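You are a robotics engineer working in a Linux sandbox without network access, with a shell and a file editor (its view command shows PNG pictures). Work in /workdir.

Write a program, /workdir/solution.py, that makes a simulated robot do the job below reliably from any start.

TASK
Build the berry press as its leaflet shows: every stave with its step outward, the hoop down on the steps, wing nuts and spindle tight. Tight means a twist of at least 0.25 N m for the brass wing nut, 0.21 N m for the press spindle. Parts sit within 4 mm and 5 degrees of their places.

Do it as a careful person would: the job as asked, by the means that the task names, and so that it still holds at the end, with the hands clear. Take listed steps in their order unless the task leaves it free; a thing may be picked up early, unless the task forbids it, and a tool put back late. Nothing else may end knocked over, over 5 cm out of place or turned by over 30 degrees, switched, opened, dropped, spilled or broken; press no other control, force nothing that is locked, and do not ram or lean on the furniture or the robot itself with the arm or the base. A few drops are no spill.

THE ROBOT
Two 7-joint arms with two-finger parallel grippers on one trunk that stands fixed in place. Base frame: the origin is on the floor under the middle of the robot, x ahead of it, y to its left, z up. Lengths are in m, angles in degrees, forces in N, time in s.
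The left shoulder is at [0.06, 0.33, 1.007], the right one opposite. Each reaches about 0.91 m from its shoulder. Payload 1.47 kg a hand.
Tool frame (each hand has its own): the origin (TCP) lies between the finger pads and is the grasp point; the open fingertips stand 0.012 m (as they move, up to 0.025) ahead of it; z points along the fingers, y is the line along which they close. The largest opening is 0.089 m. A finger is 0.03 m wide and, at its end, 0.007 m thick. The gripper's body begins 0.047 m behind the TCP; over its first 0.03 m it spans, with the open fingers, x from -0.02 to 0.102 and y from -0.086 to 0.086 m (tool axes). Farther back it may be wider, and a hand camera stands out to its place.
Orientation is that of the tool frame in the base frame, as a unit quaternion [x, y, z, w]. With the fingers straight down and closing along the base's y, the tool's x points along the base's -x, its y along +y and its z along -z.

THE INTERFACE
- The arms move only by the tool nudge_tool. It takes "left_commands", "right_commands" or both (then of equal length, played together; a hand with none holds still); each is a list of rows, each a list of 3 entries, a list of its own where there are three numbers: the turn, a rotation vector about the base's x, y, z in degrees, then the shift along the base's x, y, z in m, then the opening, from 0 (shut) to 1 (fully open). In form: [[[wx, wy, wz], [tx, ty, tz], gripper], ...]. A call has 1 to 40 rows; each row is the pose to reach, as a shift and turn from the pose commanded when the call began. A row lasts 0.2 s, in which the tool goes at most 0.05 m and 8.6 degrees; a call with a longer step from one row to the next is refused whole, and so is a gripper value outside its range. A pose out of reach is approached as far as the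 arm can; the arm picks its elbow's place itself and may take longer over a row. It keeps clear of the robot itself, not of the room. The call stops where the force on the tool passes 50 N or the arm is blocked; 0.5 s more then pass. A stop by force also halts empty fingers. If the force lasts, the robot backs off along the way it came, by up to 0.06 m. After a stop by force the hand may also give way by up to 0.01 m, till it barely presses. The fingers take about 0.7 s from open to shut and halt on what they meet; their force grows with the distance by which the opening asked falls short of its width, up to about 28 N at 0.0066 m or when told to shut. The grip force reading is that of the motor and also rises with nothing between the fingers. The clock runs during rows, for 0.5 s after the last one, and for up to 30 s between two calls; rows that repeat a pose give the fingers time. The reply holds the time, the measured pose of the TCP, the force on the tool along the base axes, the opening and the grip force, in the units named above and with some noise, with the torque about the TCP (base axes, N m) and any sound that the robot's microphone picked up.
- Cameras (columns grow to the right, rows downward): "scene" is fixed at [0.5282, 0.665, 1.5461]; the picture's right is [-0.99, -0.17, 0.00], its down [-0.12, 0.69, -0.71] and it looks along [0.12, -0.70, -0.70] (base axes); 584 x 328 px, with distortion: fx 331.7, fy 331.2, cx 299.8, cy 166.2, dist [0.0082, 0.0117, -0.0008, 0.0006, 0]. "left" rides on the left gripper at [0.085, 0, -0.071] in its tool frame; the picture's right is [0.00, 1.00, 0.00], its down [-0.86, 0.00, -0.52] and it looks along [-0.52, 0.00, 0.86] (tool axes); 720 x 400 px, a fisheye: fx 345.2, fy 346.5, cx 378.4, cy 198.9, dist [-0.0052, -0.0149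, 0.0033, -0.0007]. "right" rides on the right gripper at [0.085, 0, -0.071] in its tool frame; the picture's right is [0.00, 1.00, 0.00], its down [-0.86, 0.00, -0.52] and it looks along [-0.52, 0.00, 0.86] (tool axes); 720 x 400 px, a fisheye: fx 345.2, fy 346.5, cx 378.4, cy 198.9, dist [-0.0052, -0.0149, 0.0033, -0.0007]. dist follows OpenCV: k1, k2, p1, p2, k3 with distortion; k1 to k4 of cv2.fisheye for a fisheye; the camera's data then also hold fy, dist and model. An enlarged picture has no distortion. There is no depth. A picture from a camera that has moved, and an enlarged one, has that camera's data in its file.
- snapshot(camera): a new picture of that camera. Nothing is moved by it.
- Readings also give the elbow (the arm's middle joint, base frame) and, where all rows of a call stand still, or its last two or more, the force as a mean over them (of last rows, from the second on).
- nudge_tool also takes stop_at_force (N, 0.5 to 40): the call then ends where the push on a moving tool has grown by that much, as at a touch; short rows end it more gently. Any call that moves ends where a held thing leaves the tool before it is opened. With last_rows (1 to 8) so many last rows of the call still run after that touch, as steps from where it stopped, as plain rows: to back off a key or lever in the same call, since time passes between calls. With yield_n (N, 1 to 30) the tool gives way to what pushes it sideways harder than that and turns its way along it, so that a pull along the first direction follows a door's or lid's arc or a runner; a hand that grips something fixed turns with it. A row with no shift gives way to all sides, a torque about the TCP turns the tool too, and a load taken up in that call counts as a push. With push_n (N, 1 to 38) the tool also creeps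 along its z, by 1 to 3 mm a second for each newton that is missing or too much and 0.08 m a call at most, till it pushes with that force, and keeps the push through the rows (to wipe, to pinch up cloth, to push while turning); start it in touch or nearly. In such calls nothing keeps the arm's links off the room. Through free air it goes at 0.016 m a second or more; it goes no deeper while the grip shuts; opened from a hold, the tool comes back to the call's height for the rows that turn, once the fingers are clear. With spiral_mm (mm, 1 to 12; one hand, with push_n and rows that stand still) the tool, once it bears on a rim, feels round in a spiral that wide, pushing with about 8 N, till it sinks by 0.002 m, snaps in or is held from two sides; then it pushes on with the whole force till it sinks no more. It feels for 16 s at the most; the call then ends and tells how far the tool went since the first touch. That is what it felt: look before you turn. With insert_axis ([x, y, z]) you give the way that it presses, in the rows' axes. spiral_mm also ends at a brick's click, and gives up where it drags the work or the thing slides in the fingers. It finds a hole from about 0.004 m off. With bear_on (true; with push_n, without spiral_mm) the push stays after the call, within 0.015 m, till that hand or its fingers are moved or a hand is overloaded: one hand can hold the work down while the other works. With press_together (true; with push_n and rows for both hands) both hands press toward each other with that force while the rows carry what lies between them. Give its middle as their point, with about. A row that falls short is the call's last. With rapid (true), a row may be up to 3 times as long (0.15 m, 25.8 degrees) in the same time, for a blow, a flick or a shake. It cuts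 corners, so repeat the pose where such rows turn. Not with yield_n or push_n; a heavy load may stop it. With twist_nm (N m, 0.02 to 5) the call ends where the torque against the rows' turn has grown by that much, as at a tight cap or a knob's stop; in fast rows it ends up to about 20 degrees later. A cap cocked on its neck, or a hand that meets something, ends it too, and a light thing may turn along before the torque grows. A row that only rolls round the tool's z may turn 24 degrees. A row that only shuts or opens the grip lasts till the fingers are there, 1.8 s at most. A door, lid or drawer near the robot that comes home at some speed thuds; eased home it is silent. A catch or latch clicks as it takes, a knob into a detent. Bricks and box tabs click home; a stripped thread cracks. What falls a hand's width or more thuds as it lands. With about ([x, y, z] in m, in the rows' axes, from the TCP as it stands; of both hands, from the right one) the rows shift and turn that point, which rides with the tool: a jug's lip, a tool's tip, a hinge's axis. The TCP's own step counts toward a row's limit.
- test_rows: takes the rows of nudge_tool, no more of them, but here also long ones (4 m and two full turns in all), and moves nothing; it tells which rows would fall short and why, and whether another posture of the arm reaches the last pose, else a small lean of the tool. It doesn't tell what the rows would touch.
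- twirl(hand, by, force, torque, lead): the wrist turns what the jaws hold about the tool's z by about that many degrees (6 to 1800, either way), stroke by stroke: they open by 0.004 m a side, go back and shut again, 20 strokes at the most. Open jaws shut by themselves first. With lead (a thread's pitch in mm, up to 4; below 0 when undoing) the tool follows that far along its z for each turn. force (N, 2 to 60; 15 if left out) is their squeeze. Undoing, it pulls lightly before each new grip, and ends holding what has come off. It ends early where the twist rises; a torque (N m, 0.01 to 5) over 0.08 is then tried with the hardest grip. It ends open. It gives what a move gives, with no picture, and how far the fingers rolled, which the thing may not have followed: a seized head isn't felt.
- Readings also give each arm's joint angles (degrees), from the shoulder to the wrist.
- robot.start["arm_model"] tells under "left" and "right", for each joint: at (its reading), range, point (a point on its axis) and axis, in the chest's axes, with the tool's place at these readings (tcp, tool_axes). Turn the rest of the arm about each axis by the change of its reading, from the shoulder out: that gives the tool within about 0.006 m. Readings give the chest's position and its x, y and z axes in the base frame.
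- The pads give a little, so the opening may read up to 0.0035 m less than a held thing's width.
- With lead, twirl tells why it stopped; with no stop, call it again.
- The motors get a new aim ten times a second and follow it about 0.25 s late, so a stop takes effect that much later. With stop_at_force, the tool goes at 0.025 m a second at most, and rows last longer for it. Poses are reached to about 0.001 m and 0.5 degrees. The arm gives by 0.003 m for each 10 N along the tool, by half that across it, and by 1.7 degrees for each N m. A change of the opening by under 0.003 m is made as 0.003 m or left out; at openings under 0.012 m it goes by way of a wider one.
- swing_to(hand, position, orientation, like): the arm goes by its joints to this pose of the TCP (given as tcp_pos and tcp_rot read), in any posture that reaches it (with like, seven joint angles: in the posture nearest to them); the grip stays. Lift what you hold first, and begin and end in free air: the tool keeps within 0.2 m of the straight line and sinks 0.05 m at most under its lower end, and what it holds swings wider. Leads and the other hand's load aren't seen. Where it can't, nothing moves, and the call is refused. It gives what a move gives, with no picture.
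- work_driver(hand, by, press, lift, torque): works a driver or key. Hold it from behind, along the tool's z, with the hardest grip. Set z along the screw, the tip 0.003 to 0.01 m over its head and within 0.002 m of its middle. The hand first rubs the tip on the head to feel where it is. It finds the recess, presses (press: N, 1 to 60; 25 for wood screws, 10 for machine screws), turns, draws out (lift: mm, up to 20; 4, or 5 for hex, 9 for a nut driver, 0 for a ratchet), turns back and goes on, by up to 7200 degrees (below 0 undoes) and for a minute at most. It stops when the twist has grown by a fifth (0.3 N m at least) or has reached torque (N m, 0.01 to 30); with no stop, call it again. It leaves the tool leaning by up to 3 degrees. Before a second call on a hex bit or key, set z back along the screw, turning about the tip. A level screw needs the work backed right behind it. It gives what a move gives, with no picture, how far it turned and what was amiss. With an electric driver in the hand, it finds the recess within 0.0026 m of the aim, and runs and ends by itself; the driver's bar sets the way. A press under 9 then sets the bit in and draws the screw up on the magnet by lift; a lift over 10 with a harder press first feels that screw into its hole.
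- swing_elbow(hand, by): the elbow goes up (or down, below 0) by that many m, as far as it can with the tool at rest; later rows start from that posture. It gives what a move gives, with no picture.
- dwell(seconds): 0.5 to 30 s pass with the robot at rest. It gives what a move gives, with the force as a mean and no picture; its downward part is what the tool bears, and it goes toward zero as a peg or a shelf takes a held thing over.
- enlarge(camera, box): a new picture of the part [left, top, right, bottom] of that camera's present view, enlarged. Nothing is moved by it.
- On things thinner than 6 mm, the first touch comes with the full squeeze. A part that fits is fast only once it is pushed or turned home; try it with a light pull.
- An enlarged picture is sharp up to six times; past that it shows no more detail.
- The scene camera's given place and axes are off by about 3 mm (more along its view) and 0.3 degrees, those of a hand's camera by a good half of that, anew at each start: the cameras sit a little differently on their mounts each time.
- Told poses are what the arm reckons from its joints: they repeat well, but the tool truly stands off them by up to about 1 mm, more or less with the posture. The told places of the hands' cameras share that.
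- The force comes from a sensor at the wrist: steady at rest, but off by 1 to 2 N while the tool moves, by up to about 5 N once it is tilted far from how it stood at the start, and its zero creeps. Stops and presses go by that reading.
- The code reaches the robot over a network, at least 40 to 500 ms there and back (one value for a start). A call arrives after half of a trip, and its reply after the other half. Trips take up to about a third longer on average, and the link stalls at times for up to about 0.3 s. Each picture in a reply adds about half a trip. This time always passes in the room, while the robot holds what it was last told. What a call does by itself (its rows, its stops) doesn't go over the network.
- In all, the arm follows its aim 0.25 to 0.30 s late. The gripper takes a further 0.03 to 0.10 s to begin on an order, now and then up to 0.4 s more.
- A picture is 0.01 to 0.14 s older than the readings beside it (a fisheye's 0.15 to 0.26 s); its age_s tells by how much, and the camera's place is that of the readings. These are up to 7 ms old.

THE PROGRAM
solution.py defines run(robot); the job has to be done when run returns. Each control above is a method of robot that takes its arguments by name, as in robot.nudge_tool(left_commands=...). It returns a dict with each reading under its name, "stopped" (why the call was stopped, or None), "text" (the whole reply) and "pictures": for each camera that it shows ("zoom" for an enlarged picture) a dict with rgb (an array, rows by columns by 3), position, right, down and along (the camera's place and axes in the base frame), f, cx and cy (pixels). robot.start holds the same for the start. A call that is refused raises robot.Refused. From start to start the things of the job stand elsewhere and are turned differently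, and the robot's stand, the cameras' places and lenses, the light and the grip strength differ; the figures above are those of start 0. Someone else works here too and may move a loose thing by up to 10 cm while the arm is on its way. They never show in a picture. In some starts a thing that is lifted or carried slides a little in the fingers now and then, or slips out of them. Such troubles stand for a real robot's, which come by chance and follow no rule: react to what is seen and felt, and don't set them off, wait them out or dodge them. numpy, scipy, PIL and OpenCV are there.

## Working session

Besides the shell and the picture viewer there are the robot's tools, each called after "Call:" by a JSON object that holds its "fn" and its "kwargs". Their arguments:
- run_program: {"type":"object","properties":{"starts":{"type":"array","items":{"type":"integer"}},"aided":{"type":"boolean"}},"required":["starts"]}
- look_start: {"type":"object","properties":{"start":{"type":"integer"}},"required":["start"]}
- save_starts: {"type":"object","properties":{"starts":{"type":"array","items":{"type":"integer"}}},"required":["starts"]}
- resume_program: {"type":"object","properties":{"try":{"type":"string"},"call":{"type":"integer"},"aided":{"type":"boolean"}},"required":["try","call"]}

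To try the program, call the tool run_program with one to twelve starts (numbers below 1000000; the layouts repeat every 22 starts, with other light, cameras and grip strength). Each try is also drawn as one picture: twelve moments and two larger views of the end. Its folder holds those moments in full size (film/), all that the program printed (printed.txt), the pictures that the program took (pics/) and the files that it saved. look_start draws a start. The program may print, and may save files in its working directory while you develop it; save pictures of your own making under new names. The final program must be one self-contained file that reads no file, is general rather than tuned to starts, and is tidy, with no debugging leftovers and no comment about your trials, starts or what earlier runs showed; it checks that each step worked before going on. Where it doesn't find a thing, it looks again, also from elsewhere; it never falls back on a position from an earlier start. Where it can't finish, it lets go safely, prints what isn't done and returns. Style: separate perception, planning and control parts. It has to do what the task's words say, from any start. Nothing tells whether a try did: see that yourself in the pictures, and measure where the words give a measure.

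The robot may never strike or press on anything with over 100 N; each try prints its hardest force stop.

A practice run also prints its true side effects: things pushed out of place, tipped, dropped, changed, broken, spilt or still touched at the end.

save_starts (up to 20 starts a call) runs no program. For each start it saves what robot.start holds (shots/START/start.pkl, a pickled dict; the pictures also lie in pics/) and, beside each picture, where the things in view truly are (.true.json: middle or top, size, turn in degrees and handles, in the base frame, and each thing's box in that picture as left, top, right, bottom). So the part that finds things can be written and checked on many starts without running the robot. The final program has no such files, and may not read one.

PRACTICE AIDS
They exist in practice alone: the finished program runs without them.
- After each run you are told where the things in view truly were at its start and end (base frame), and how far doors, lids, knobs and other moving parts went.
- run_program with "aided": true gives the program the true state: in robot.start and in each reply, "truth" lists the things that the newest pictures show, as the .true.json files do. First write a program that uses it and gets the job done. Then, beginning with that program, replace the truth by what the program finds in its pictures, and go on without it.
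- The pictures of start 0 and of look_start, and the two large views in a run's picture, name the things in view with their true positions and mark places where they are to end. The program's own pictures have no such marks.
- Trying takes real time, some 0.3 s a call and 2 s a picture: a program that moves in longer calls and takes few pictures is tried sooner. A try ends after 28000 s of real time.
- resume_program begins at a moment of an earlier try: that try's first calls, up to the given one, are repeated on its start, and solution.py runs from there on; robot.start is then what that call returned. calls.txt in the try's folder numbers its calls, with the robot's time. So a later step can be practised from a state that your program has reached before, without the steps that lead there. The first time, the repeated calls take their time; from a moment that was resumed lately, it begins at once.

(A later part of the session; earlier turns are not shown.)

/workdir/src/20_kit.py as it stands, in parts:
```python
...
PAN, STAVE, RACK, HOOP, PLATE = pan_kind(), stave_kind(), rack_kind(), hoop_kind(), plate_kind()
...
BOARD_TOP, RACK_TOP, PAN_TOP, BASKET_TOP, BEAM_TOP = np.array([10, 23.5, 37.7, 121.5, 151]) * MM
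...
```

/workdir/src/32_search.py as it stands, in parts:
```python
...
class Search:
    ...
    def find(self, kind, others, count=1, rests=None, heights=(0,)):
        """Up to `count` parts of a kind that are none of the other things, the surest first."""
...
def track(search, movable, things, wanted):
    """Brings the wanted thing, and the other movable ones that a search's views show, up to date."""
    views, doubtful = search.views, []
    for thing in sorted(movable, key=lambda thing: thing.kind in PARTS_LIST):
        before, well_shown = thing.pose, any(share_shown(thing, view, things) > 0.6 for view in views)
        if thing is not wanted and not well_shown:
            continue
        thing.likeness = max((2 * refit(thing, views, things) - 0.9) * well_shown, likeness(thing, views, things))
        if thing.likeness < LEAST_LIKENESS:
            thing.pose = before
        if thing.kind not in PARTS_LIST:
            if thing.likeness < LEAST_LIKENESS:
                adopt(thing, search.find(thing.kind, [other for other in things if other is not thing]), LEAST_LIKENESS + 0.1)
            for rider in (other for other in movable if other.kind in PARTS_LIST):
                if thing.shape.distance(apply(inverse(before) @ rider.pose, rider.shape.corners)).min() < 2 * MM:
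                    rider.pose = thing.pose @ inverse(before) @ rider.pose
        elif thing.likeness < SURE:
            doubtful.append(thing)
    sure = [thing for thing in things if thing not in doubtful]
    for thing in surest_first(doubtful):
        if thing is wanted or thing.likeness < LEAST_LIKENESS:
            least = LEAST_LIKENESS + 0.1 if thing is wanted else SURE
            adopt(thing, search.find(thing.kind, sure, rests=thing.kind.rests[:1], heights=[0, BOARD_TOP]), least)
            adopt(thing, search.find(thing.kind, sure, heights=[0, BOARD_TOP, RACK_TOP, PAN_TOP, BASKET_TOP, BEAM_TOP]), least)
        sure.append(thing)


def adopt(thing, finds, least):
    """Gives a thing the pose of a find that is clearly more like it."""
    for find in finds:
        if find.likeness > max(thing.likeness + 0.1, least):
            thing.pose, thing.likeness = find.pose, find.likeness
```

```bash
cd /workdir && for r in runs/043_*; do echo "== $r"; grep -n "DROP\|PRINT\|Setback\|IMPASSE" $r/log.txt | head -24 | cut -c1-150; ls $r/s*.pkl | tr '\n' ' ' | sed 's#runs/[^/]*/##g'; echo; done
```

```text
== runs/043_start1
125:!! DROP 96 stave (575.1 288.9 864.8 y-0.8 t0.1)
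130:!! PRINT 99 Setback: the stave slipped out of the fingers.
220:!! DROP 160 stave (589.0 -157.8 903.8 y168.6 t0.4)
225:!! PRINT 163 Setback: the stave slipped out of the fingers.
266:!! DROP 191 stave (576.2 336.9 903.3 y-0.4 t0.5)
271:!! PRINT 194 Setback: the stave slipped out of the fingers.
283:!! PRINT 201 Setback: the stave is not where it was.
323:!! DROP 230 stave (543.6 -227.1 845.1 y-179.0 t0.2)
327:!! PRINT 233 Setback: the stave slipped out of the fingers.
470:!! DROP 336 stave (561.4 289.3 804.5 y12.7 t53.1)
474:!! PRINT 339 Setback: the stave slipped out of the fingers.
541:!! DROP 392 hoop (776.7 238.6 799.1 y133.2 t0.2)
545:!! PRINT 395 Setback: the hoop slipped out of the fingers.
587:!! DROP 424 plate (713.6 -211.3 956.7 y-0.2 t1.4)
592:!! PRINT 427 Setback: the plate slipped out of the fingers.
632:!! DROP 453 tube (678.6 -362.3 821.3 y-3.4 t0.2)
636:!! PRINT 456 Setback: the tube slipped out of the fingers.
652:!! PRINT 467 Setback: the tube is not where it was.
699:!! DROP 500 tube (730.1 -346.4 945.7 y-11.7 t0.4)
704:!! PRINT 503 Setback: the tube slipped out of the fingers.
745:!! DROP 530 beam (744.9 142.9 809.9 y-19.6 t0.5)
749:!! PRINT 533 Setback: the beam slipped out of the fingers.
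787:!! PRINT 558 Setback: the wing nut is not where it was.
799:!! PRINT 567 Setback: the wing nut is not where it was.
s020.pkl s027.pkl s047.pkl s058.pkl s073.pkl s089.pkl s099.pkl s119.pkl s135.pkl s152.pkl s163.pkl s183.pkl s194.pkl s201.pkl s223.pkl s233.pkl s253.pkl s269.pkl s285.pkl s326.pkl s339.pkl s385.pkl s395.pkl s416.pkl s427.pkl s446.pkl s456.pkl s467.pkl s493.pkl s503.pkl s522.pkl s533.pkl s554.pkl s558.pkl s567.pkl s609.pkl s665.pkl s716.pkl s742.pkl s761.pkl s810.pkl s814.pkl s818.pkl s832.pkl s853.pkl s905.pkl 
== runs/043_start12
31:!! PRINT 27 Setback: the beam slipped out of the fingers.
91:!! DROP 76 stave (612.1 228.4 813.7 y-1.6 t0.8)
95:!! PRINT 79 Setback: the stave slipped out of the fingers.
130:!! PRINT 100 Setback: the stave is not where it was.
139:!! PRINT 106 Setback: the stave is not where it was.
199:!! PRINT 145 Setback: the stave is not where it was.
226:!! PRINT 168 Setback: the fingers did not get round the stave.
291:!! DROP 211 stave (609.7 -165.6 901.2 y-174.2 t0.7)
296:!! PRINT 214 Setback: the stave slipped out of the fingers.
339:!! DROP 243 stave (608.6 -165.9 908.7 y-177.3 t0.4)
344:!! PRINT 246 Setback: the stave slipped out of the fingers.
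385:!! DROP 274 stave (612.4 -213.4 816.2 y-173.8 t0.3)
389:!! PRINT 277 Setback: the stave slipped out of the fingers.
427:!! PRINT 301 Setback: the stave is not where it was.
476:!! DROP 338 stave (556.3 -219.2 835.8 y-174.4 t0.2)
480:!! PRINT 341 Setback: the stave slipped out of the fingers.
496:!! PRINT 350 Setback: the stave is not where it was.
509:!! PRINT 358 Setback: the stave is not where it was.
545:!! PRINT 383 Setback: the stave needs another grasp.
551:!! PRINT 387 Setback: the stave needs another grasp.
581:!! PRINT 413 Setback: the stave needs another grasp.
594:!! PRINT 424 Setback: the fingers did not get round the stave.
610:!! PRINT 437 Setback: the stave is not where it was.
628:!! PRINT 449 Setback: the fingers did not get round the stave.
s020.pkl s027.pkl s038.pkl s058.pkl s069.pkl s079.pkl s098.pkl s100.pkl s106.pkl s126.pkl s142.pkl s145.pkl s168.pkl s187.pkl s203.pkl s214.pkl s236.pkl s246.pkl s267.pkl s277.pkl s297.pkl s301.pkl s322.pkl s341.pkl s350.pkl s358.pkl s379.pkl s383.pkl s387.pkl s413.pkl s424.pkl s437.pkl s449.pkl s466.pkl s474.pkl s479.pkl s488.pkl s504.pkl s512.pkl s517.pkl s546.pkl s548.pkl s559.pkl s573.pkl s595.pkl s606.pkl s627.pkl s637.pkl s670.pkl s684.pkl s691.pkl s726.pkl s731.pkl s737.pkl s746.pkl s750.pkl s752.pkl s757.pkl 
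== runs/043_start16
100:!! DROP 80 stave (553.2 143.8 884.0 y-5.5 t0.2)
105:!! PRINT 83 Setback: the stave slipped out of the fingers.
221:!! DROP 162 stave (612.4 -219.7 855.4 y-172.3 t0.6)
226:!! PRINT 165 Setback: the stave slipped out of the fingers.
374:!! PRINT 264 Setback: stave 10 did not go in.
502:!! PRINT 348 Setback: the hoop needs another grasp.
511:!! DROP 355 hoop (836.4 233.4 816.1 y-179.2 t0.1)
515:!! PRINT 358 Setback: the hoop slipped out of the fingers.
563:!! DROP 390 plate (748.9 -265.4 828.9 y-150.6 t0.2)
567:!! PRINT 393 Setback: the plate slipped out of the fingers.
606:!! DROP 419 tube (662.0 -403.2 829.7 y-26.1 t0.4)
610:!! PRINT 422 Setback: the tube slipped out of the fingers.
631:!! PRINT 438 Setback: the fingers did not get round the tube.
642:!! PRINT 444 Setback: the tube is not where it was.
670:!! PRINT 463 Setback: tube 1 is not seen in its place.
709:!! PRINT 487 Setback: tube 1 is not seen in its place.
728:!! PRINT 501 Setback: the fingers did not get round the tube.
742:!! PRINT 510 Setback: the tube needs another grasp.
766:!! PRINT 526 Setback: tube 1 did not go in.
767:!! PRINT 526 IMPASSE there is no room to put the tube down
768:!! PRINT 526 Stopped, because there is no room to put the tube down. Not done: tube 1, tube 2, beam, wing nut 1, wing nut 2, spindle.
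s020.pkl s027.pkl s047.pkl s058.pkl s073.pkl s083.pkl s105.pkl s121.pkl s137.pkl s154.pkl s165.pkl s186.pkl s203.pkl s226.pkl s264.pkl s294.pkl s310.pkl s329.pkl s345.pkl s348.pkl s358.pkl s382.pkl s393.pkl s412.pkl s422.pkl s438.pkl s444.pkl s463.pkl s487.pkl s501.pkl s510.pkl s526.pkl 
== runs/043_start19
148:!! DROP 112 stave (568.7 247.7 868.5 y0.9 t0.2)
153:!! PRINT 115 Setback: the stave slipped out of the fingers.
333:!! DROP 234 stave (560.2 -236.0 904.0 y-177.4 t0.4)
338:!! PRINT 237 Setback: the stave slipped out of the fingers.
427:!! DROP 297 hoop (752.6 246.0 819.0 y119.3 t0.1)
431:!! PRINT 300 Setback: the hoop slipped out of the fingers.
473:!! DROP 329 plate (848.2 -226.3 809.9 y7.4 t0.3)
477:!! PRINT 332 Setback: the plate slipped out of the fingers.
517:!! DROP 359 tube (668.1 -319.1 946.8 y-172.0 t0.7)
522:!! PRINT 362 Setback: the tube slipped out of the fingers.
537:!! PRINT 372 Setback: the tube needs another grasp.
550:!! PRINT 383 Setback: the fingers did not get round the tube.
568:!! PRINT 396 Setback: the fingers did not get round the tube.
607:!! DROP 424 tube (668.4 -294.3 865.8 y0.5 t89.9)
612:!! PRINT 428 Setback: the tube slipped out of the fingers.
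643:!! PRINT 453 Setback: there is no way to take the tube.
649:!! PRINT 457 Setback: there is no way to take the tube.
655:!! PRINT 461 Setback: there is no way to take the tube.
661:!! PRINT 465 Setback: there is no way to take the tube.
667:!! PRINT 469 Setback: there is no way to take the tube.
684:!! PRINT 483 Setback: the fingers did not get round the tube.
701:!! PRINT 497 Setback: the fingers did not get round the tube.
718:!! PRINT 511 Setback: the fingers did not get round the tube.
729:!! PRINT 519 Setback: the tube needs another grasp.
s020.pkl s027.pkl s047.pkl s058.pkl s073.pkl s089.pkl s105.pkl s115.pkl s138.pkl s157.pkl s174.pkl s191.pkl s211.pkl s227.pkl s237.pkl s257.pkl s273.pkl s289.pkl s300.pkl s321.pkl s332.pkl s352.pkl s362.pkl s372.pkl s383.pkl s396.pkl s415.pkl s428.pkl s453.pkl s457.pkl s461.pkl s465.pkl s469.pkl s483.pkl s497.pkl s511.pkl s519.pkl s549.pkl 
== runs/043_start4
76:!! DROP 64 stave (639.8 220.0 812.1 y-28.0 t0.3)
80:!! PRINT 67 Setback: the stave slipped out of the fingers.
240:!! PRINT 174 Setback: the fingers did not get round the stave.
305:!! DROP 220 stave (580.8 -177.2 940.0 y179.0 t6.1)
310:!! PRINT 223 Setback: the stave slipped out of the fingers.
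417:!! PRINT 298 Setback: the stave needs another grasp.
472:!! DROP 340 hoop (812.3 329.7 906.2 y-148.5 t1.5)
477:!! PRINT 343 Setback: the hoop slipped out of the fingers.
523:!! DROP 373 plate (787.8 -137.9 917.0 y0.6 t0.6)
528:!! PRINT 376 Setback: the plate slipped out of the fingers.
569:!! DROP 404 tube (668.3 -254.2 867.9 y13.5 t0.2)
574:!! PRINT 407 Setback: the tube slipped out of the fingers.
588:!! PRINT 416 Setback: the tube needs another grasp.
594:!! PRINT 420 Setback: the tube is not where it was.
606:!! PRINT 427 Setback: the tube is not where it was.
648:!! PRINT 458 Setback: the tube needs another grasp.
654:!! PRINT 462 Setback: the tube needs another grasp.
661:!! PRINT 467 Setback: the tube is not where it was.
678:!! DROP 479 tube (666.3 -244.4 945.0 y178.6 t0.1)
683:!! PRINT 482 Setback: the tube slipped out of the fingers.
719:!! PRINT 511 Setback: the tube is not where it was.
771:!! DROP 547 beam (701.3 209.4 946.7 y160.2 t1.3)
776:!! PRINT 550 Setback: the beam slipped out of the fingers.
823:!! PRINT 591 IMPASSE the beam is not to be found
s020.pkl s027.pkl s046.pkl s057.pkl s067.pkl s086.pkl s102.pkl s118.pkl s133.pkl s149.pkl s166.pkl s174.pkl s195.pkl s212.pkl s223.pkl s244.pkl s261.pkl s277.pkl s298.pkl s333.pkl s343.pkl s365.pkl s376.pkl s397.pkl s407.pkl s416.pkl s420.pkl s427.pkl s454.pkl s458.pkl s462.pkl s467.pkl s482.pkl s511.pkl s539.pkl s550.pkl s591.pkl 
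== runs/043_start9
77:!! DROP 65 stave (625.7 127.1 812.2 y-23.4 t0.3)
81:!! PRINT 68 Setback: the stave slipped out of the fingers.
169:!! DROP 127 stave (578.0 -96.1 813.6 y147.7 t0.8)
173:!! PRINT 130 Setback: the stave slipped out of the fingers.
237:!! DROP 173 stave (547.4 296.3 929.3 y-3.0 t0.1)
242:!! PRINT 176 Setback: the stave slipped out of the fingers.
308:!! DROP 220 stave (633.6 -275.1 882.5 y-171.7 t0.4)
313:!! PRINT 223 Setback: the stave slipped out of the fingers.
355:!! DROP 252 stave (571.3 -236.0 900.5 y-171.7 t0.1)
359:!! PRINT 255 Setback: the stave slipped out of the fingers.
412:!! DROP 290 stave (587.6 -235.9 903.8 y-169.8 t0.1)
418:!! PRINT 293 Setback: the stave slipped out of the fingers.
429:!! PRINT 299 Setback: the stave is not where it was.
438:!! PRINT 305 Setback: the stave is not where it was.
484:!! PRINT 338 Setback: the fingers did not get round the stave.
528:!! PRINT 377 Setback: the stave needs another grasp.
534:!! PRINT 381 Setback: the stave needs another grasp.
555:!! PRINT 398 Setback: the stave is not where it was.
564:!! PRINT 404 Setback: the stave needs another grasp.
570:!! PRINT 408 Setback: the stave is not where it was.
583:!! PRINT 416 Setback: the stave needs another grasp.
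604:!! PRINT 433 Setback: the stave is not where it was.
615:!! PRINT 441 Setback: the stave needs another grasp.
643:!! PRINT 465 Setback: the stave is not where it was.
s020.pkl s027.pkl s046.pkl s058.pkl s068.pkl s087.pkl s103.pkl s119.pkl s130.pkl s150.pkl s166.pkl s176.pkl s197.pkl s213.pkl s223.pkl s245.pkl s255.pkl s283.pkl s293.pkl s299.pkl s305.pkl s327.pkl s338.pkl s377.pkl s381.pkl s398.pkl s404.pkl s408.pkl s416.pkl s433.pkl s441.pkl s465.pkl s507.pkl s517.pkl s545.pkl s556.pkl s577.pkl s587.pkl s602.pkl s610.pkl s619.pkl s627.pkl s635.pkl s643.pkl s651.pkl s659.pkl s664.pkl s675.pkl s682.pkl s689.pkl s697.pkl 
```

```bash
cd /workdir && cat src/20_kit.py | head -200
```

```text
# ======================================================================================================================
# The kit and the gripper (the shapes are given in millimetres)
# ======================================================================================================================

Grip = collections.namedtuple("Grip", "point line width cost")


class Kind:
    """A kind of part.

    `paint` pairs colours with points inside the part that show them. `rests` are the pitch and roll of the other ways
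    in which it can lie. It looks the same every `period` degrees about its z axis (0: it is round). Each of its `grips`
    is the point between the pads, the line along which they close, the part's width there, and a cost.
    The `frail` grips will do to move it about the table, but not to fit it.
    """

    def __init__(self, name, shape, paint, period=360, rests=(), grips=(), frail=(), flips=False):
        self.name, self.shape, self.period = name, shape, period
        self.paint = [(colour, np.asarray(points, float) * MM) for colour, points in paint]
        self.rests = [self.resting(turn(X * pitch) @ turn(Z * roll)) for pitch, roll in [(0, 0), *rests]]
        self.twins = [turn(Z * angle) for angle in range(0, 360, period or 30)]
        if flips:
            self.twins += [shift(2 * shape.middle) @ turn(X * 180) @ twin for twin in self.twins]
        self.grips = [Grip(np.asarray(point, float) * MM, line, width * MM, cost) for point, line, width, cost in [*grips, *frail]]
        self.firm_grips = self.grips[:len(grips)]

    def paint_at(self, pose):
        """The paint as it shows from above: a wooden part that lies on its back hides its fittings."""
        hidden = pose[2, 2] < -0.5 and any(colour == "wood" for colour, _ in self.paint)
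        return [("wood" if hidden else colour, points) for colour, points in self.paint]

    def resting(self, turned):
        """The pose on the table, with the middle over the base's origin, of a part that is turned this way."""
        middle = apply(turned, self.shape.middle)
        return shift([-middle[0], -middle[1], TABLE - apply(turned, self.shape.corners)[:, 2].min()]) @ turned


def dotted(start, end, count=6):
    return np.linspace(start, end, count)


def pan_kind():
    """Origin on the table under its middle; the rods stand on the x axis, the spout points along -y."""
    corner = 1 / np.cos(np.radians(15))
    dish = [cylinder(99, 0, 12), *wall(58.3 * corner, 80.6 * corner, 12, 37.7, 12), *wall(96, 100, 12, 29.3, 15, 90)]
    lugs = [box((side * 94, side * 125.6), (-13.5, 13.5), (6, 27.9)) for side in (-1, 1)]
    rods = [cylinder(4, 27.9, 147) + X * side * 112 for side in (-1, 1)]
    threads = [lathe((3.7, 147), (3.7, 169.8), (2.8, 171)) + X * side * 112 for side in (-1, 1)]
    spout = np.vstack([box((-21, 21), [-92], (6, 28)), box((-11, 11), [-119], (6, 17))])
    wedge = np.array([[63.3, -2.7, 37.7], [77.7, -6.5, 37.7], [77.7, 6.5, 37.7], [63.3, 2.7, 37.7]])
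    marks = [circle(radius * corner, 37.7, 12) for radius in (58.3, 80.6)] + [circle(radius, 29.3, 30, 90) for radius in (94.8, 99.2)]
    marks += [apply(turn(Z * angle), wedge) for angle in range(0, 360, 30)]
    shape = Shape([*lugs, *threads], [(mark, Z) for mark in marks], [*dish, spout, *rods], spacing=4)
    return Kind("pan", shape, [("red", circle(90, 25, 12)), ("red", box((-5, 0, 5), (-109, -113), [15]))],
                grips=[(bearing(angle) * 69.4 + Z * 34, bearing(angle), 22.5, 0) for angle in range(15, 360, 30)])


def stave_kind():
    """Origin in the middle of its foot; the step faces +y."""
    lower = np.vstack([box((-11, 11), (-5.7, 5.7), [0]), box((-12.5, 12.5), (-7, 7), (3, 83))])
    upper = np.vstack([box((-12.5, 12.5), (-7, 1), (83, 93)), box((-12.5, 12.5), (-7, -3.5), [105])])
    grips = [(Z * height, line, width, cost + extra) for height, cost in ((71, 0), (52, 1), (30, 4), (8, 5))
             for line, width, extra in ((Y, 14, 0), (X, 25, 2))]
    return Kind("stave", Shape([lower, upper]), [("wood", dotted([0, 0, 35], [0, -4, 98]))],
                rests=[(90, roll) for roll in (0, 180, 90, -90)], grips=[*grips, ([0, -3, 95], X, 25, 7)])


def rack_kind():
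    return Kind("rack", Shape([box((-55, 55), (-70, 70), (0, 23.5))], spacing=4), [("wood", box((-48, 0, 48), (-62, 0, 62), [21]))], 180)


def hoop_kind():
    marks = [(circle(radius, z, 96), facing) for radius in (72, 74.5) for z, facing in ((16, Z), (0, -Z))]
    shape = Shape([], marks, wall(72.5, 75, 0.2, 15.8, 24, 7.5), spacing=5)
    return Kind("hoop", shape, [("steel", circle(73.2, 15.5, 24))], 0, grips=[([73.2, 0, 12], X, 3, 0)])


def plate_kind():
    shape = Shape([cylinder(56.8, 0, 14), cylinder(22, 14, 18), cylinder(12, 18, 51.7)])
    return Kind("plate", shape, [("red", dotted(Z * 18, Z * 50)), ("wood", circle(42, 13, 10))], 0, [(140, 0)],
                [(Z * 34, Y, 24, 0), (Z * 46, Y, 24, 0.8)], frail=[([0, 45, 7], Z, 14, 8)])


def tube_kind():
    shape = Shape([cylinder(8.85, 0, 101)], [(circle(5.6, 101, 24), Z), (circle(5.6, 0, 24), -Z)])
    grips = [(Z * height, Y, 18, cost) for height, cost in ((72, 0), (88, 0.8), (50, 3))]
    return Kind("tube", shape, [("black", dotted(Z * 18, Z * 88, 8))], 0, [(90, 0)], grips, flips=True)


def board_kind():
    """The board with the pegs on which the tubes stand."""
    bodies = [box((-145, 145), (-28, 28), (0, 10)), cylinder(16, 10, 48) + X * 110.5]
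    shape = Shape(bodies, [(circle(7.7, 48, 16) + X * 110.5, Z)], [cylinder(3.5, 10, 34) + X * x for x in (-14.7, 40.2)], spacing=4)
    return Kind("board", shape, [("pale", box((-135, -70, 0, 70, 135), (-19, 19), [9]))])


def beam_kind():
    """Origin in the middle of its underside, its length along x."""
    marks = [(circle(8.7, 28, 24), Z), *((circle(4.65, 22, 16) + X * side * 112, Z) for side in (-1, 1))]
    shape = Shape([box((-127.8, 127.8), (-16, 16), (0, 22)), cylinder(14.8, 22, 28)], marks, spacing=4)
    paint = [("wood", box((-122, -90, -50, 50, 90, 122), (-7, 7), [18])), ("brass", circle(12, 27, 8))]
    grips = [(Z * 13, Y, 32, 0), ([40, 0, 13], Y, 32, 8), (Z * 18.5, Y, 32, 8)]
    return Kind("beam", shape, paint, 180, [(90, 0), (177, 90)], grips, frail=[(Z * 14, Z, 28, 2), (Z * 5, Y, 32, 8)])


def nut_kind():
    """Origin in the middle of its seat, the wings along x."""
    wing = [(8, 3), (19, 8), (22.7, 16), (21.2, 23), (15.2, 23), (8, 13)]
    wings = [[(side * x, y, z) for x, z in wing for y in (-2, 2)] for side in (-1, 1)]
    shape = Shape([cylinder(9.9, 0, 13), *wings], [(circle(4.15, 13, 16), Z), (circle(4.15, 0, 16), -Z)], spacing=1.5)
    paint = [("brass", [*circle(7, 8, 6), *box((-14, 14), [0], [12]), *box((-18, 18), [0], [18])])]
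    grips = [(Z * 8.5, bearing(90 + skew), 20, abs(skew) / 15) for skew in (0, -12, 12, -24, 24)]
    frail = [(Z * 16, X, 45.7, 3), *((Z * 16, bearing(skew), 44.6, 5) for skew in (-19.5, 19.5))]
    frail += [([16, 0, 19], Y, 4, 6), ([27, 0, 16], Y, 4, 6)]
    return Kind("wing nut", shape, paint, 180, [(90, 19.5), (90, -19.5), (128, 0)], grips, frail)


def spindle_kind():
    """Origin under its head, the shaft down the z axis, the tommy bar along x."""
    tommy = cylinder(5, -29, 29)[:, ::-1] + Z * 18
    pin = lathe((5.8, -30), (5.8, -80), (3.8, -83))
    shape = Shape([cylinder(11.8, 0, 25.5), tommy, cylinder(6.7, -30, 0), pin], spacing=2)
    paint = [("red", box((-6, 6), [0], (5, 12, 20))), ("steel", [*dotted(Z * -35, Z * -76), *box((-25, -18, 18, 25), [0], [18])])]
    grips = [(Z * 16, Y, 23.6, 0), *((Z * -22, bearing(skew), 13.6, 0) for skew in (0, -12, 12, -24, 24)), (Z * -48, X, 11.6, 3)]
    grips += [(bearing(angle) * 12.5 + Z * 12.7, Z, 25.5, 7) for angle in range(45, 136, 15)]
    return Kind("spindle", shape, paint, 180, [*((85.5, roll) for roll in (0, -8, 8, -16, 16)), (180, 0)], grips)


PAN, STAVE, RACK, HOOP, PLATE = pan_kind(), stave_kind(), rack_kind(), hoop_kind(), plate_kind()
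TUBE, BOARD, BEAM, NUT, SPINDLE = tube_kind(), board_kind(), beam_kind(), nut_kind(), spindle_kind()
PARTS_LIST = {PAN: 1, STAVE: 12, HOOP: 1, PLATE: 1, TUBE: 2, BEAM: 1, NUT: 2, SPINDLE: 1}
SMALL_PARTS = PARTS_LIST.keys() - {PAN}
BOARD_TOP, RACK_TOP, PAN_TOP, BASKET_TOP, BEAM_TOP = np.array([10, 23.5, 37.7, 121.5, 151]) * MM
RODS = box((-112, 112), [0], [0]) * MM
POCKET_RADIUS = 69.3 * MM
RACK_SLOTS = box((-28, 28), (-48, 0, 48), [7.7]) * MM

Seat = collections.namedtuple("Seat", "name kind pose entry gap", defaults=[0.0])
Thread = collections.namedtuple("Thread", "pitch twist")
THREADS = {NUT: Thread(1.25 * MM, 0.25), SPINDLE: Thread(2 * MM, 0.21)}


def leaflet_seats():
    """Where each part goes in the pan's frame, in the leaflet's order.

    A part first meets the press at `entry` above its place, and is let go at `gap` above it.
    """
    pockets = [turn(Z * (15 + 30 * k)) @ shift([0, POCKET_RADIUS, 0.0165]) for k in range(12)]
    return [*(Seat(f"stave {k + 1}", STAVE, pose, 0.0215) for k, pose in enumerate(pockets)),
            Seat("hoop", HOOP, shift(Z * 0.0995), 0.03, 0.022),
            Seat("plate", PLATE, shift(Z * 0.0165), 0.105, 0.012),
            *(Seat(f"tube {k + 1}", TUBE, shift(rod + Z * 0.028), 0.143, 0.02) for k, rod in enumerate(RODS)),
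            Seat("beam", BEAM, shift(Z * 0.129), 0.042),
            *(Seat(f"wing nut {k + 1}", NUT, shift(rod + Z * 0.151), 0.02, 0.008) for k, rod in enumerate(RODS)),
            Seat("spindle", SPINDLE, shift(Z * 0.157), 0.083, 0.048)]


def sits(part, place, leeway=0.0):
    """Whether a part is in its place, or no more than `leeway` above it."""
    local = inverse(place) @ part.pose
    offset = apply(local, part.shape.middle) - part.shape.middle
    upright = abs(local[2, 2]) if part.kind is TUBE else local[2, 2]
    facing = part.kind is not STAVE or local[1, 1] > 0.98
    return norm(offset[:2]) < 4 * MM and -5 * MM < offset[2] < 3.5 * MM + leeway and upright > np.cos(np.radians(5)) and facing


def fingertips_shape():
    """The lines that the open fingers show to their own camera, in the tool frame."""
    lines = [[(16.7, 51.4, 5), (16.7, 51.4, -30)], [(15.2, 46.5, 10.5), (15.2, 50.5, 10.5)],
             [(10, 44.4, 11), (-10, 44.4, 11)], [(-14.3, 44.4, 5), (-14.3, 44.4, -22)]]
    return Shape([], [(np.array(line) * [1, side, 1], -Z) for line in lines for side in (-1, 1)], [cylinder(1, -99, -98)], spacing=2)


def fingertip(width):
    """How far the fingertips stand ahead of the tool's origin at an opening."""
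    return np.sqrt(0.0547 ** 2 - (width / 2 - 0.009) ** 2) - 0.0297


@functools.cache
def gripper_shape(opening):
    """The gripper with its camera in the tool frame, at an opening in whole millimetres."""
    half, tip = opening / 2, fingertip(opening * MM) / MM
    knuckle = min(half + 52, 86)
    finger = [np.vstack([box((-16, 16), (half, half + 7), (tip - 46, tip - 2.5)), box((-13.5, 13.5), (half, half + 7), [tip])]),
              box((-10, 10), (half + 6, half + 12.5), (tip - 46, tip - 11)),
              np.vstack([box((-16, 16), (half, half + 16), (tip - 42, tip - 54)), box((-16, 16), (12, 28), [-47])]),
              np.vstack([box((-10, 10), [half + 16], [tip - 44]), box((-7, 7), [knuckle], (tip - 68, tip - 86)),
                         box((-10, 10), [30], [-75])])]
    sections = [[(-45, 19, 46), (-55, 20.5, 53), (-77, 20.5, 53)], [(-77, 25.5, 53), (-100, 29, 52), (-145, 37, 48)]]
    body = [np.vstack([box((-x * a, x * a), (-y * b, y * b), [z]) for z, x, y in part for a, b in ((1, 0.75), (0.55, 1))])
            for part in sections]
    stalk = np.vstack([box((78, 96), (-6, 6), [-92]), box([30], (-6, 6), (-118, -136))])
    fittings = [box((-57, -25), (-22, 22), (-120, -81)), box((76, 106), (-14, 14), (-98, -65)), stalk, cylinder(44, -280, -145)]
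    return Shape([part * [1, side, 1] for part in finger for side in (-1, 1)], plain=[*body, *fittings], spacing=4, pores=5)
```

```bash
cd /workdir && python - <<'E'
p='src/32_search.py'; s=open(p).read()
old="""            adopt(thing, search.find(thing.kind, sure, heights=[0, BOARD_TOP, RACK_TOP, PAN_TOP, BASKET_TOP, BEAM_TOP]), least)
"""
new="""            adopt(thing, search.find(thing.kind, sure, heights=[0, BOARD_TOP, RACK_TOP, PAN_TOP]), least)
            # The top of the basket is easily taken for a stave that lies there.
            adopt(thing, search.find(thing.kind, sure, heights=[BASKET_TOP, BEAM_TOP]), 0.72 if thing.kind is STAVE else least)
"""
assert old in s
open(p,'w').write(s.replace(old,new))
E
export OMP_NUM_THREADS=1
(OUT=m python dev/retrack.py 1:194 12:79 12:100 12:277 12:341 12:350 > tmp/a.txt 2>&1 &) ; OUT=m2 python dev/retrack.py 9:293 9:299 4:407 4:482 16:422 1:456 > tmp/b.txt 2>&1; sleep 20; cat tmp/a.txt tmp/b.txt
```

```text
1:194 stave [728  76 783] tilt 90 like 0.52 [0.57 0.5 ] 20s []
12:79 stave [591 -85 815] tilt 26 like 0.56 [0.54 0.4 ] 17s [('stave', 125, 0.57)]
12:100 stave [644 172 771] tilt 89 like 0.53 [0.5  0.44] 16s []
12:277 stave [784 157 779] tilt 90 like 0.56 [0.58 0.49] 14s []
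12:341 stave [ 557 -219  799] tilt 0 like 0.39 [0.38 0.18] 35s []
12:350 stave [727 145 855] tilt 73 like 0.43 [0.51 0.98] 12s []
9:293 stave [ 619 -125  818] tilt 148 like 0.63 [0.63 0.51] 23s []
9:299 stave [ 608 -128  776] tilt 73 like 0.55 [0.58 0.61] 20s []
4:407 tube [ 667 -253  800] tilt 0 like -0.00 [0. 0.] 16s []
4:482 tube [ 704 -176  743] tilt 90 like 0.53 [0.91 0.87] 17s []
16:422 tube [495 -69 790] tilt 38 like 0.44 [0.85 0.12] 19s []
1:456 tube [ 679 -362  802] tilt 0 like -0.00 [0. 0.] 21s []
```

View /workdir/tmp/m.png

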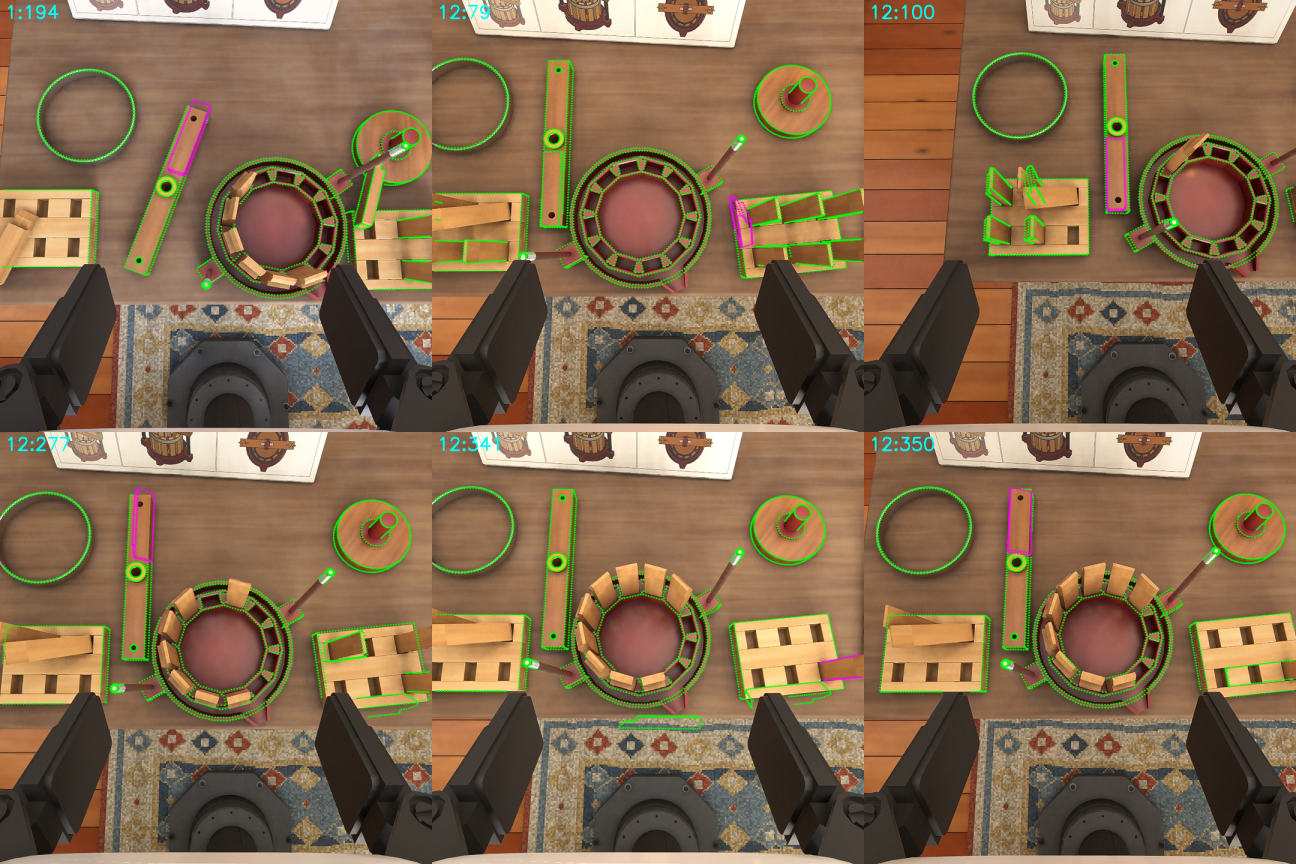

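```bash
cd /workdir && cat src/30_perception.py
```

```text
# ======================================================================================================================
# Perception
# ======================================================================================================================

class Thing:
    """A shape with the pose at which it is believed to be."""

    def __init__(self, kind, pose, shape=None):
        self.kind, self.pose, self.shape = kind, pose, shape or kind.shape
        self.likeness = 0.0

    def at(self, pose):
        return Thing(self.kind, pose, self.shape)

    def move_to(self, pose):
        """Takes on a pose; a round thing keeps its roll."""
        self.pose = pose if self.kind.period else frame(pose[:3, 3], self.pose[:3, 1], pose[:3, 2])

    @property
    def middle(self):
        return apply(self.pose, self.shape.middle)


class View:
    """An enlarged (undistorted) picture. `mount` corrects the told camera pose; `fingers` hide part of it."""

    def __init__(self, picture, mount, fingers=()):
        self.rgb = picture["rgb"]
        self.told = frame(picture["position"], picture["down"], picture["along"])
        self.pose = self.told @ mount
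        self.focal = picture["f"]
        self.centre = np.array([picture["cx"], picture["cy"]]) - 0.5
        self.fingers = list(fingers)
        smooth = cv2.GaussianBlur(self.rgb.astype(np.float32), (0, 0), 0.8)
        self.tone = np.log(smooth + 0.25 * smooth.mean() + 1)

    @property
    def eye(self):
        return self.pose[:3, 3]

    def clear(self):
        """1 where the picture is not taken up by the fingers, else 0."""
        return self.beside(self.fingers, 4)

    def beside(self, things, margin):
        """1 where the picture is more than `margin` pixels away from the things, else 0."""
        mask = np.ones(self.rgb.shape[:2], np.uint8)
        for thing in things:
            for solid in thing.shape.solids:
                corners = apply(thing.pose, solid.corners)
                if ((corners - self.eye) @ self.pose[:3, 2]).min() > 10 * MM:
                    cv2.fillConvexPoly(mask, cv2.convexHull(self.project(corners).astype(np.int32)), 0)
        return cv2.erode(mask, None, iterations=margin)

    def hues(self):
        """Logarithmic lightness against the whole picture, and redness and yellowness against the grey fingers."""
        red, green, blue = cv2.split(np.log(cv2.blur(self.rgb, (3, 3)).astype(np.float32) + 8))
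        light, redness, yellowness = (red + green) / 2, red - green, green - blue
        grey = cv2.dilate(self.clear, None, iterations=14) == 0
        return light - np.median(light[self.clear > 0]), redness - np.median(redness[grey]), yellowness - np.median(yellowness[grey])

    def colours(self):
        """For each colour of the kit, how much each pixel looks like it, in per cent."""
        light, redness, yellowness = self.hues()
        brass = ramp(yellowness - redness, 0.25, 0.45) * ramp(redness, -0.22, -0.14)
        shares = {"red": ramp(redness - yellowness, 0.06, 0.2), "brass": brass,
                  "wood": ramp(yellowness, 0.08, 0.16) * ramp(redness + yellowness, 0.24, 0.34) * (1 - brass) * ramp(light, -0.9, -0.5),
                  "pale": ramp(light, 0.12, 0.28) * ramp(yellowness, 0.1, 0.18),
                  "steel": ramp(np.abs(redness + 0.05) + np.abs(yellowness + 0.04), 0.29, 0.15) * ramp(light, -0.6, -0.1),
                  "black": ramp(light, -0.1, -0.45) * ramp(np.abs(redness - yellowness), 0.3, 0.15)}
        return {colour: (100 * share).astype(np.uint8) for colour, share in shares.items()}

    def project(self, points):
        local = apply(inverse(self.pose), points)
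        return local[..., :2] / np.maximum(local[..., 2:], 1e-3) * self.focal + self.centre

    def covers(self, pixels, border=4):
        return ((pixels >= border) & (pixels < np.array(self.rgb.shape[1::-1]) - border)).all(-1)

    def hidden(self, points, things, margin=0.7 * MM):
        hidden = np.zeros(len(points), bool)
        middles, radii = np.reshape([thing.middle for thing in things], (-1, 3)), np.array([thing.shape.radius for thing in things])
        for thing in itertools.compress(things, in_line(middles, radii + margin, points, self.eye).any(1)):
            back = inverse(thing.pose)
            hidden |= thing.shape.hides(apply(back, points), apply(back, self.eye), margin)
        return hidden

    def edges_of(self, thing, others):
        """Indices of the thing's edge points that this picture shows."""
        index = thing.shape.outline(apply(inverse(thing.pose), self.eye))
        points = apply(thing.pose, thing.shape.points[index])
        end_on = np.abs((unit(points - self.eye) * (thing.shape.tangents[index] @ thing.pose[:3, :3].T)).sum(1)) > 0.985
        others = [other for other in [*others, *self.fingers] if other is not thing]
        return index[self.covers(self.project(points)) & ~end_on & ~self.hidden(points, others)]


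def sample_image(image, pixels):
    pixels = pixels.astype(np.float32)
    return cv2.remap(image, pixels[..., 0], pixels[..., 1], cv2.INTER_LINEAR, borderMode=cv2.BORDER_REPLICATE)


class EdgeMatch:
    """For each visible edge point of a thing, the strongest picture edges within reach across it."""

    CHOICES = 4
    FAINTEST = 0.022

    def __init__(self, view, thing, others, reach):
        self.view = view
        index = view.edges_of(thing, others)
        self.points = thing.shape.points[index]
        if not len(index):
            return
        points = apply(thing.pose, self.points)
        pixels = view.project(points)
        along = unit(view.project(points + MM * thing.shape.tangents[index] @ thing.pose[:3, :3].T) - pixels)
        self.across = along[:, ::-1] * [1, -1]
        self.scale = view.focal / max(50 * MM, np.median((points - view.eye) @ view.pose[:3, 2]))
        half = int(max(3, reach * self.scale)) + 2
        offsets = np.arange(-half, half + 1.0)
        line = pixels[:, None] + offsets[:, None] * self.across[:, None]
        profile = np.mean([sample_image(view.tone, line + step * along[:, None]) for step in (-3, -1.5, 0, 1.5, 3)], 0)
        slope = norm(profile[:, 2:] - profile[:, :-2], axis=2) / 2
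        before, here, after = slope[:, :-2], slope[:, 1:-1], slope[:, 2:]
        peak = np.where((here > before) & (here >= after) & (here > self.FAINTEST), here, 0)
        place = offsets[2:-2] + 0.5 * (before - after) / np.minimum(before - 2 * here + after, -1e-9)
        best = np.argsort(-peak, axis=1)[:, :self.CHOICES]
        peak = np.take_along_axis(peak, best, 1)
        self.strength = peak / (peak + 0.08)
        self.places = np.where(peak > 0, np.take_along_axis(place, best, 1), 0) + (pixels * self.across).sum(1)[:, None]

    def misses(self, pose, width):
        """Signed distance from each point to its likeliest edge, and how far that edge can be trusted."""
        here = (self.view.project(apply(pose, self.points)) * self.across).sum(1)
        miss = (self.places - here[:, None]) / self.scale
        trust = self.strength * np.exp(-0.5 * (miss / max(width, 0.7 / self.scale)) ** 2)
        best = np.arange(len(miss)), trust.argmax(1)
        return miss[best], trust[best]

    def gradient(self, pose):
        """The points in the base frame, and the direction in which moving each lessens its miss."""
        points = apply(pose, self.points)
        local = apply(inverse(self.view.pose), points)
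        sideways = np.column_stack([self.across, -(self.across * local[:, :2]).sum(1) / local[:, 2]])
        return points, sideways * (self.view.focal / self.scale / local[:, 2:]) @ self.view.pose[:3, :3].T


def match_edges(thing, views, others, reach):
    matches = [EdgeMatch(view, thing, others, reach) for view in views]
    return [match for match in matches if len(match.points)]


def agreement(thing, views, others=(), width=0.5 * MM):
    """How well the pictures bear out the thing's edges, from 0 to 1."""
    trust = [match.misses(thing.pose, width)[1] for match in match_edges(thing, views, others, 3 * width)]
    return float(np.minimum(np.concatenate(trust) / 0.5, 1).mean()) if sum(map(len, trust)) > 15 else 0.0


def fit_pose(thing, views, others=(), reach=4 * MM, slack=(10, 10, 10, 10, 10, 10), pivot=None, finest=0.25 * MM):
    """Moves the thing till its edges lie on those in the pictures; returns their agreement.

    `slack` tells how far it may be off: in millimetres along, then in degrees about, the axes of the pivot.
    """
    pivot = shift(thing.middle) if pivot is None else pivot
    start = inverse(pivot) @ thing.pose
    stiffness = np.diag(1 / np.concatenate([np.array(slack[:3]) * MM, np.radians(slack[3:])]) ** 2)
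    change = np.zeros(6)
    width = reach / 2
    while True:
        matches = match_edges(thing, views, others, 2.5 * width)
        for _ in range(6):
            curvature, pull = stiffness.copy(), -stiffness @ change
            for match in matches:
                miss, trust = match.misses(thing.pose, width)
                points, gradient = match.gradient(thing.pose)
                lever = np.cross(points - apply(pivot, change[:3]), gradient)
                jacobian = np.hstack([gradient @ pivot[:3, :3], lever @ pivot[:3, :3]])
                weighted = jacobian.T * trust / (4 * width) ** 2
                curvature += weighted @ jacobian
                pull += weighted @ miss
            change += np.linalg.solve(curvature, pull)
            thing.pose = pivot @ shift(change[:3]) @ turn(np.degrees(change[3:])) @ start
        if width <= finest * 1.01:
            return agreement(thing, views, others)
        width = max(finest, width / 2)


def best_fit(thing, poses, views, others, slack, pivot=None):
    """Fits the thing from the most promising of many poses; returns its agreement with the pictures."""
    others = [other for other in others if other is not thing]
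    trials = sorted(map(thing.at, poses), key=lambda trial: -agreement(trial, views, others, 1.5 * MM))[:4]
    scores = [fit_pose(trial, views, others, 4 * MM, slack, pivot) for trial in trials]
    thing.pose = trials[np.argmax(scores)].pose
    return max(scores)


def edges_shown(thing, views, others):
    return sum(len(view.edges_of(thing, others)) for view in views)


def sunk(thing, others):
    """How deep a thing would reach into the table or into the other things; below 0, how far it would be from them."""
    points = apply(thing.pose, np.vstack([thing.shape.corners, thing.shape.skin[::10]]))
    near = [other for other in others if other is not thing and norm(other.middle - thing.middle) < other.shape.radius + thing.shape.radius]
    return max([TABLE - points[:, 2].min(), *(-other.shape.distance(apply(inverse(other.pose), points)).min() for other in near)])


def plausibility(thing, others):
    """From 1 for a thing that has room where it is, to 0 for one that is deep inside something else."""
    return ramp(sunk(thing, others), 14 * MM, 2 * MM)


def floats(thing, others, gap=2 * MM):
    return sunk(thing, others) < -gap


def shake(thing, views, others, gain):
    """Frees a fit that is stuck near the true pose, if fitting anew from all around it gains enough; returns the agreement."""
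    def merit(trial):
        return agreement(trial, views, others) * min(1, edges_shown(trial, views, others) / least) * plausibility(trial, others)

    others, chance = [other for other in others if other is not thing], np.random.default_rng(0)
    best, least = thing, 0.8 * edges_shown(thing, views, others) + 1
    for spread in (1, 0.5, 0, 1, 0.5):
        nudged = [displaced(best.pose, chance.normal(0, 6 * spread, 3), chance.normal(0, 3 * MM * spread, 3)) for _ in range(60)]
        rival = thing.at(best.pose)
        best_fit(rival, nudged if spread else [best.pose @ turn(Z * roll) for roll in range(-90, 90, 10)],
                 views, others, (3, 3, 3, 5, 5, 5))
        best = max(best, rival, key=merit)
    if merit(best) > merit(thing) + gain:
        thing.move_to(best.pose)
    return agreement(thing, views, others)


def tell_ends(stave, views, others, margin):
    """Turns a stave round, or end for end, if its step and its foot show that way by a margin of edge points."""
    def evidence(way):
        return (fit_pose(way, views, others, 2 * MM, [1] * 6) - 0.5) * edges_shown(way, views, others)

    others, middle = [other for other in others if other is not stave], shift(stave.shape.middle)
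    ways = [stave.at(stave.pose @ middle @ turn(axis * 180) @ inverse(middle)) for axis in (Z * 0, X, Y, Z)]
    best = np.argmax(list(map(evidence, ways)) + np.array([margin, 0, 0, 0]))
    if best:
        stave.pose = ways[best].pose


def count_pockets(pan, views, others, slack):
    """Turns the pan on by whole pockets if its lugs and rods then fit clearly better; returns its agreement."""
    score, turned = agreement(pan, views, others), pan.at(pan.pose)
    poses = [pan.pose @ turn(Z * 30 * pockets) for pockets in (-2, -1, 1, 2)]
    if best_fit(turned, poses, views, [other for other in others if other is not pan], slack) > score + 0.06:
        pan.pose = turned.pose
    return agreement(pan, views, others)


def refit(thing, views, others):
    """Corrects the pose of a thing at rest; returns its agreement with the pictures."""
    pose = lifted(thing.pose, max(0, TABLE - apply(thing.pose, thing.shape.corners)[:, 2].min()))
    rolls = np.arange(-12, 13, 4) if thing.kind.period else np.zeros(1)
    if is_upright(pose):
        slack = (4, 4, 0.5, 0.2, 0.2, 4)
        score = best_fit(thing, [pose @ turn(Z * roll) for roll in rolls], views, others, slack)
        score = count_pockets(thing, views, others, slack) if thing.kind is PAN else score
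        score = settle(thing, views, others) if floats(thing, others) else score
        return shake(thing, views, others, 0.15) if 0.4 < score < 0.75 and thing.kind in SMALL_PARTS else score
    pitched = [displaced(pose, pitch * np.cross(Z, pose[:3, 2]), 0) for pitch in (0, -4, 4)]
    best_fit(thing, [pose @ turn(2 * Z * roll) for pose in pitched for roll in rolls], views, others, (4, 4, 1.5, 5, 5, 5))
    shake(thing, views, others, 0.05)
    if thing.kind is STAVE:
        tell_ends(thing, views, others, 0)
    return settle(thing, views, others)


def settle(thing, views, others):
    """Lays a thing on the table or the board in one of its rests, if that fits about as well; returns its agreement."""
    score, pivot, poses = agreement(thing, views, others), shift(thing.middle), []
    laid, others = thing.at(thing.pose), [other for other in others if other is not thing]
    sight, foot = min((view.eye - thing.middle for view in views), key=norm), [[*thing.middle[:2], TABLE + BOARD_TOP / 2]]
    top = TABLE + BOARD_TOP * any(other.kind is BOARD and other.shape.contains(apply(inverse(other.pose), foot)) for other in others)
    for rest, twin in itertools.product(thing.kind.rests, thing.kind.twins):
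        up = thing.pose[:3, :3] @ (rest @ twin)[2, :3]
        pose = pivot @ turn(unit(np.cross(up, Z)) * angle_between(up, Z)) @ inverse(pivot) @ thing.pose
        gap = apply(pose, thing.shape.corners)[:, 2].min() - top
        if up[2] > 0.6 and abs(gap) < 12 * MM:
            poses += [shift(-sight / sight[2] * gap) @ pose, lifted(pose, -gap)]
    rival = best_fit(laid, poses, views, others, (4, 4, 0.1, 0.1, 0.1, 4)) if poses else 0
    if rival * plausibility(laid, others) ** 2 > 0.85 * score * plausibility(thing, others) ** 2:
        thing.move_to(laid.pose)
    return max(score, rival)


def pinched(shape, hold):
    """A pose in the tool frame, shifted so that the pads meet the shape evenly, and the width between them."""
    x, y, z = apply(hold, shape.skin).T
    y = y[(np.abs(x) < 15 * MM) & (np.abs(z) < 24 * MM) & (np.abs(y) < 30 * MM)]
    return (shift(-Y * (y.min() + y.max()) / 2) @ hold, np.ptp(y)) if len(y) else (hold, np.inf)


def fit_held(thing, tool, opening, views, others, grasped):
    """Corrects the pose of a thing between the fingers, in which it may have slid, swung or rolled; returns its agreement.

    `grasped` is its pose in the tool frame when it was taken up.
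    """
    pads, hold = shift(Z * 0.015), inverse(tool) @ thing.pose
    score = fit_pose(thing, views, others, 3 * MM, (0.5, 0.3, 2, 0.3, 1, 0.3), tool @ pads)
    if min(agreement(thing, [view], others) for view in views) > 0.75:
        return score
    slides = [length * unit(-tool[2, :3] * [1, 0, 1]) + X * aside for length, aside, _ in box(range(-6, 34, 3), (-4, 0, 4), [0]) * MM]
    swings = [*(Y * angle for angle in (0, -70, -50, -30, -18, -10, -4, 4, 10, 18, 30, 50, 70)), X * 6, X * -6]
    rolls = range(-24, 25, 12) if thing.kind in THREADS else ()
    ways = [*((swing, hold) for swing in swings), *((Z * 0, base @ turn(Z * roll)) for base in (hold, grasped) for roll in rolls)]
    holds = [pinched(thing.shape, pads @ turn(swing) @ shift(slide) @ inverse(pads) @ base) for slide in slides for swing, base in ways]
    poses = [thing.pose, *(tool @ hold for hold, width in holds if abs(width - opening) < 6.5 * MM)]
    moved = thing.at(thing.pose)
    rival = best_fit(moved, poses, views, [other for other in others if other is not thing], (3, 2, 3, 3, 5, 1), tool @ pads)
    if rival > score + 0.05:
        thing.pose, score = moved.pose, rival
    return shake(thing, views, others, 0.12) if score < 0.75 and len(views) > 1 else score


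def fit_seated(thing, place, leeway, views, others):
    """Finds a thing that has settled in its place or up to `leeway` above it, maybe turned; returns its agreement."""
    base = frame(place[:3, 3], thing.pose[:3, 1], Z)
    yaws = range(0, 180, 12) if thing.kind in THREADS else [0]
    poses = [lifted(base, height) @ turn(Z * yaw) for height in np.arange(0, leeway, 4 * MM) for yaw in yaws]
    if thing.kind is HOOP:
        poses += [lifted(base, 1.3 * MM * lean) @ turn(bearing(angle) * lean) for lean in (4, 8) for angle in range(0, 360, 45)]
    lean = 0.4 if thing.kind in THREADS else 1
    return best_fit(thing, poses, views, others, (0.6, 0.6, 2, lean, lean, 6), place)


def align(view, landmark, others):
    """Corrects the pose of a view so that it shows a landmark where that is known to be; returns their agreement."""
    seen = landmark.at(landmark.pose)
    poses = [shift(view.pose[:3, :3] @ offset) @ landmark.pose for offset in box((-3, 0, 3), (-3, 0, 3), [0]) * MM]
    score = best_fit(seen, poses, [view], [other for other in others if other is not landmark], (3, 3, 0.5, 0.1, 0.1, 0.2),
                     frame(landmark.middle, view.pose[:3, 1], view.pose[:3, 2]))
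    view.pose = landmark.pose @ inverse(seen.pose) @ view.pose
    return score


def camera_mount(views):
    """The correction to the told pose of a hand's camera, from where the open fingers show in its views."""
    told = inverse(views[0].fingers[0].pose) @ views[0].told
    views = [copy.copy(view) for view in views]
    for view in views:
        view.pose, view.fingers = told, []
    tips, slack = Thing(None, np.eye(4), fingertips_shape()), (5, 5, 5, 0.05, 0.05, 0.05)
    trials = [tips.at(shift(told[:3, :3] @ offset)) for offset in box((-3, 0, 3), (-3, 0, 3), (-7, -3.5, 0, 3.5, 7)) * MM]
    tips = max(trials, key=lambda trial: fit_pose(trial, views, slack=slack, finest=0.15 * MM))
    return inverse(tips.pose @ told) @ told
```

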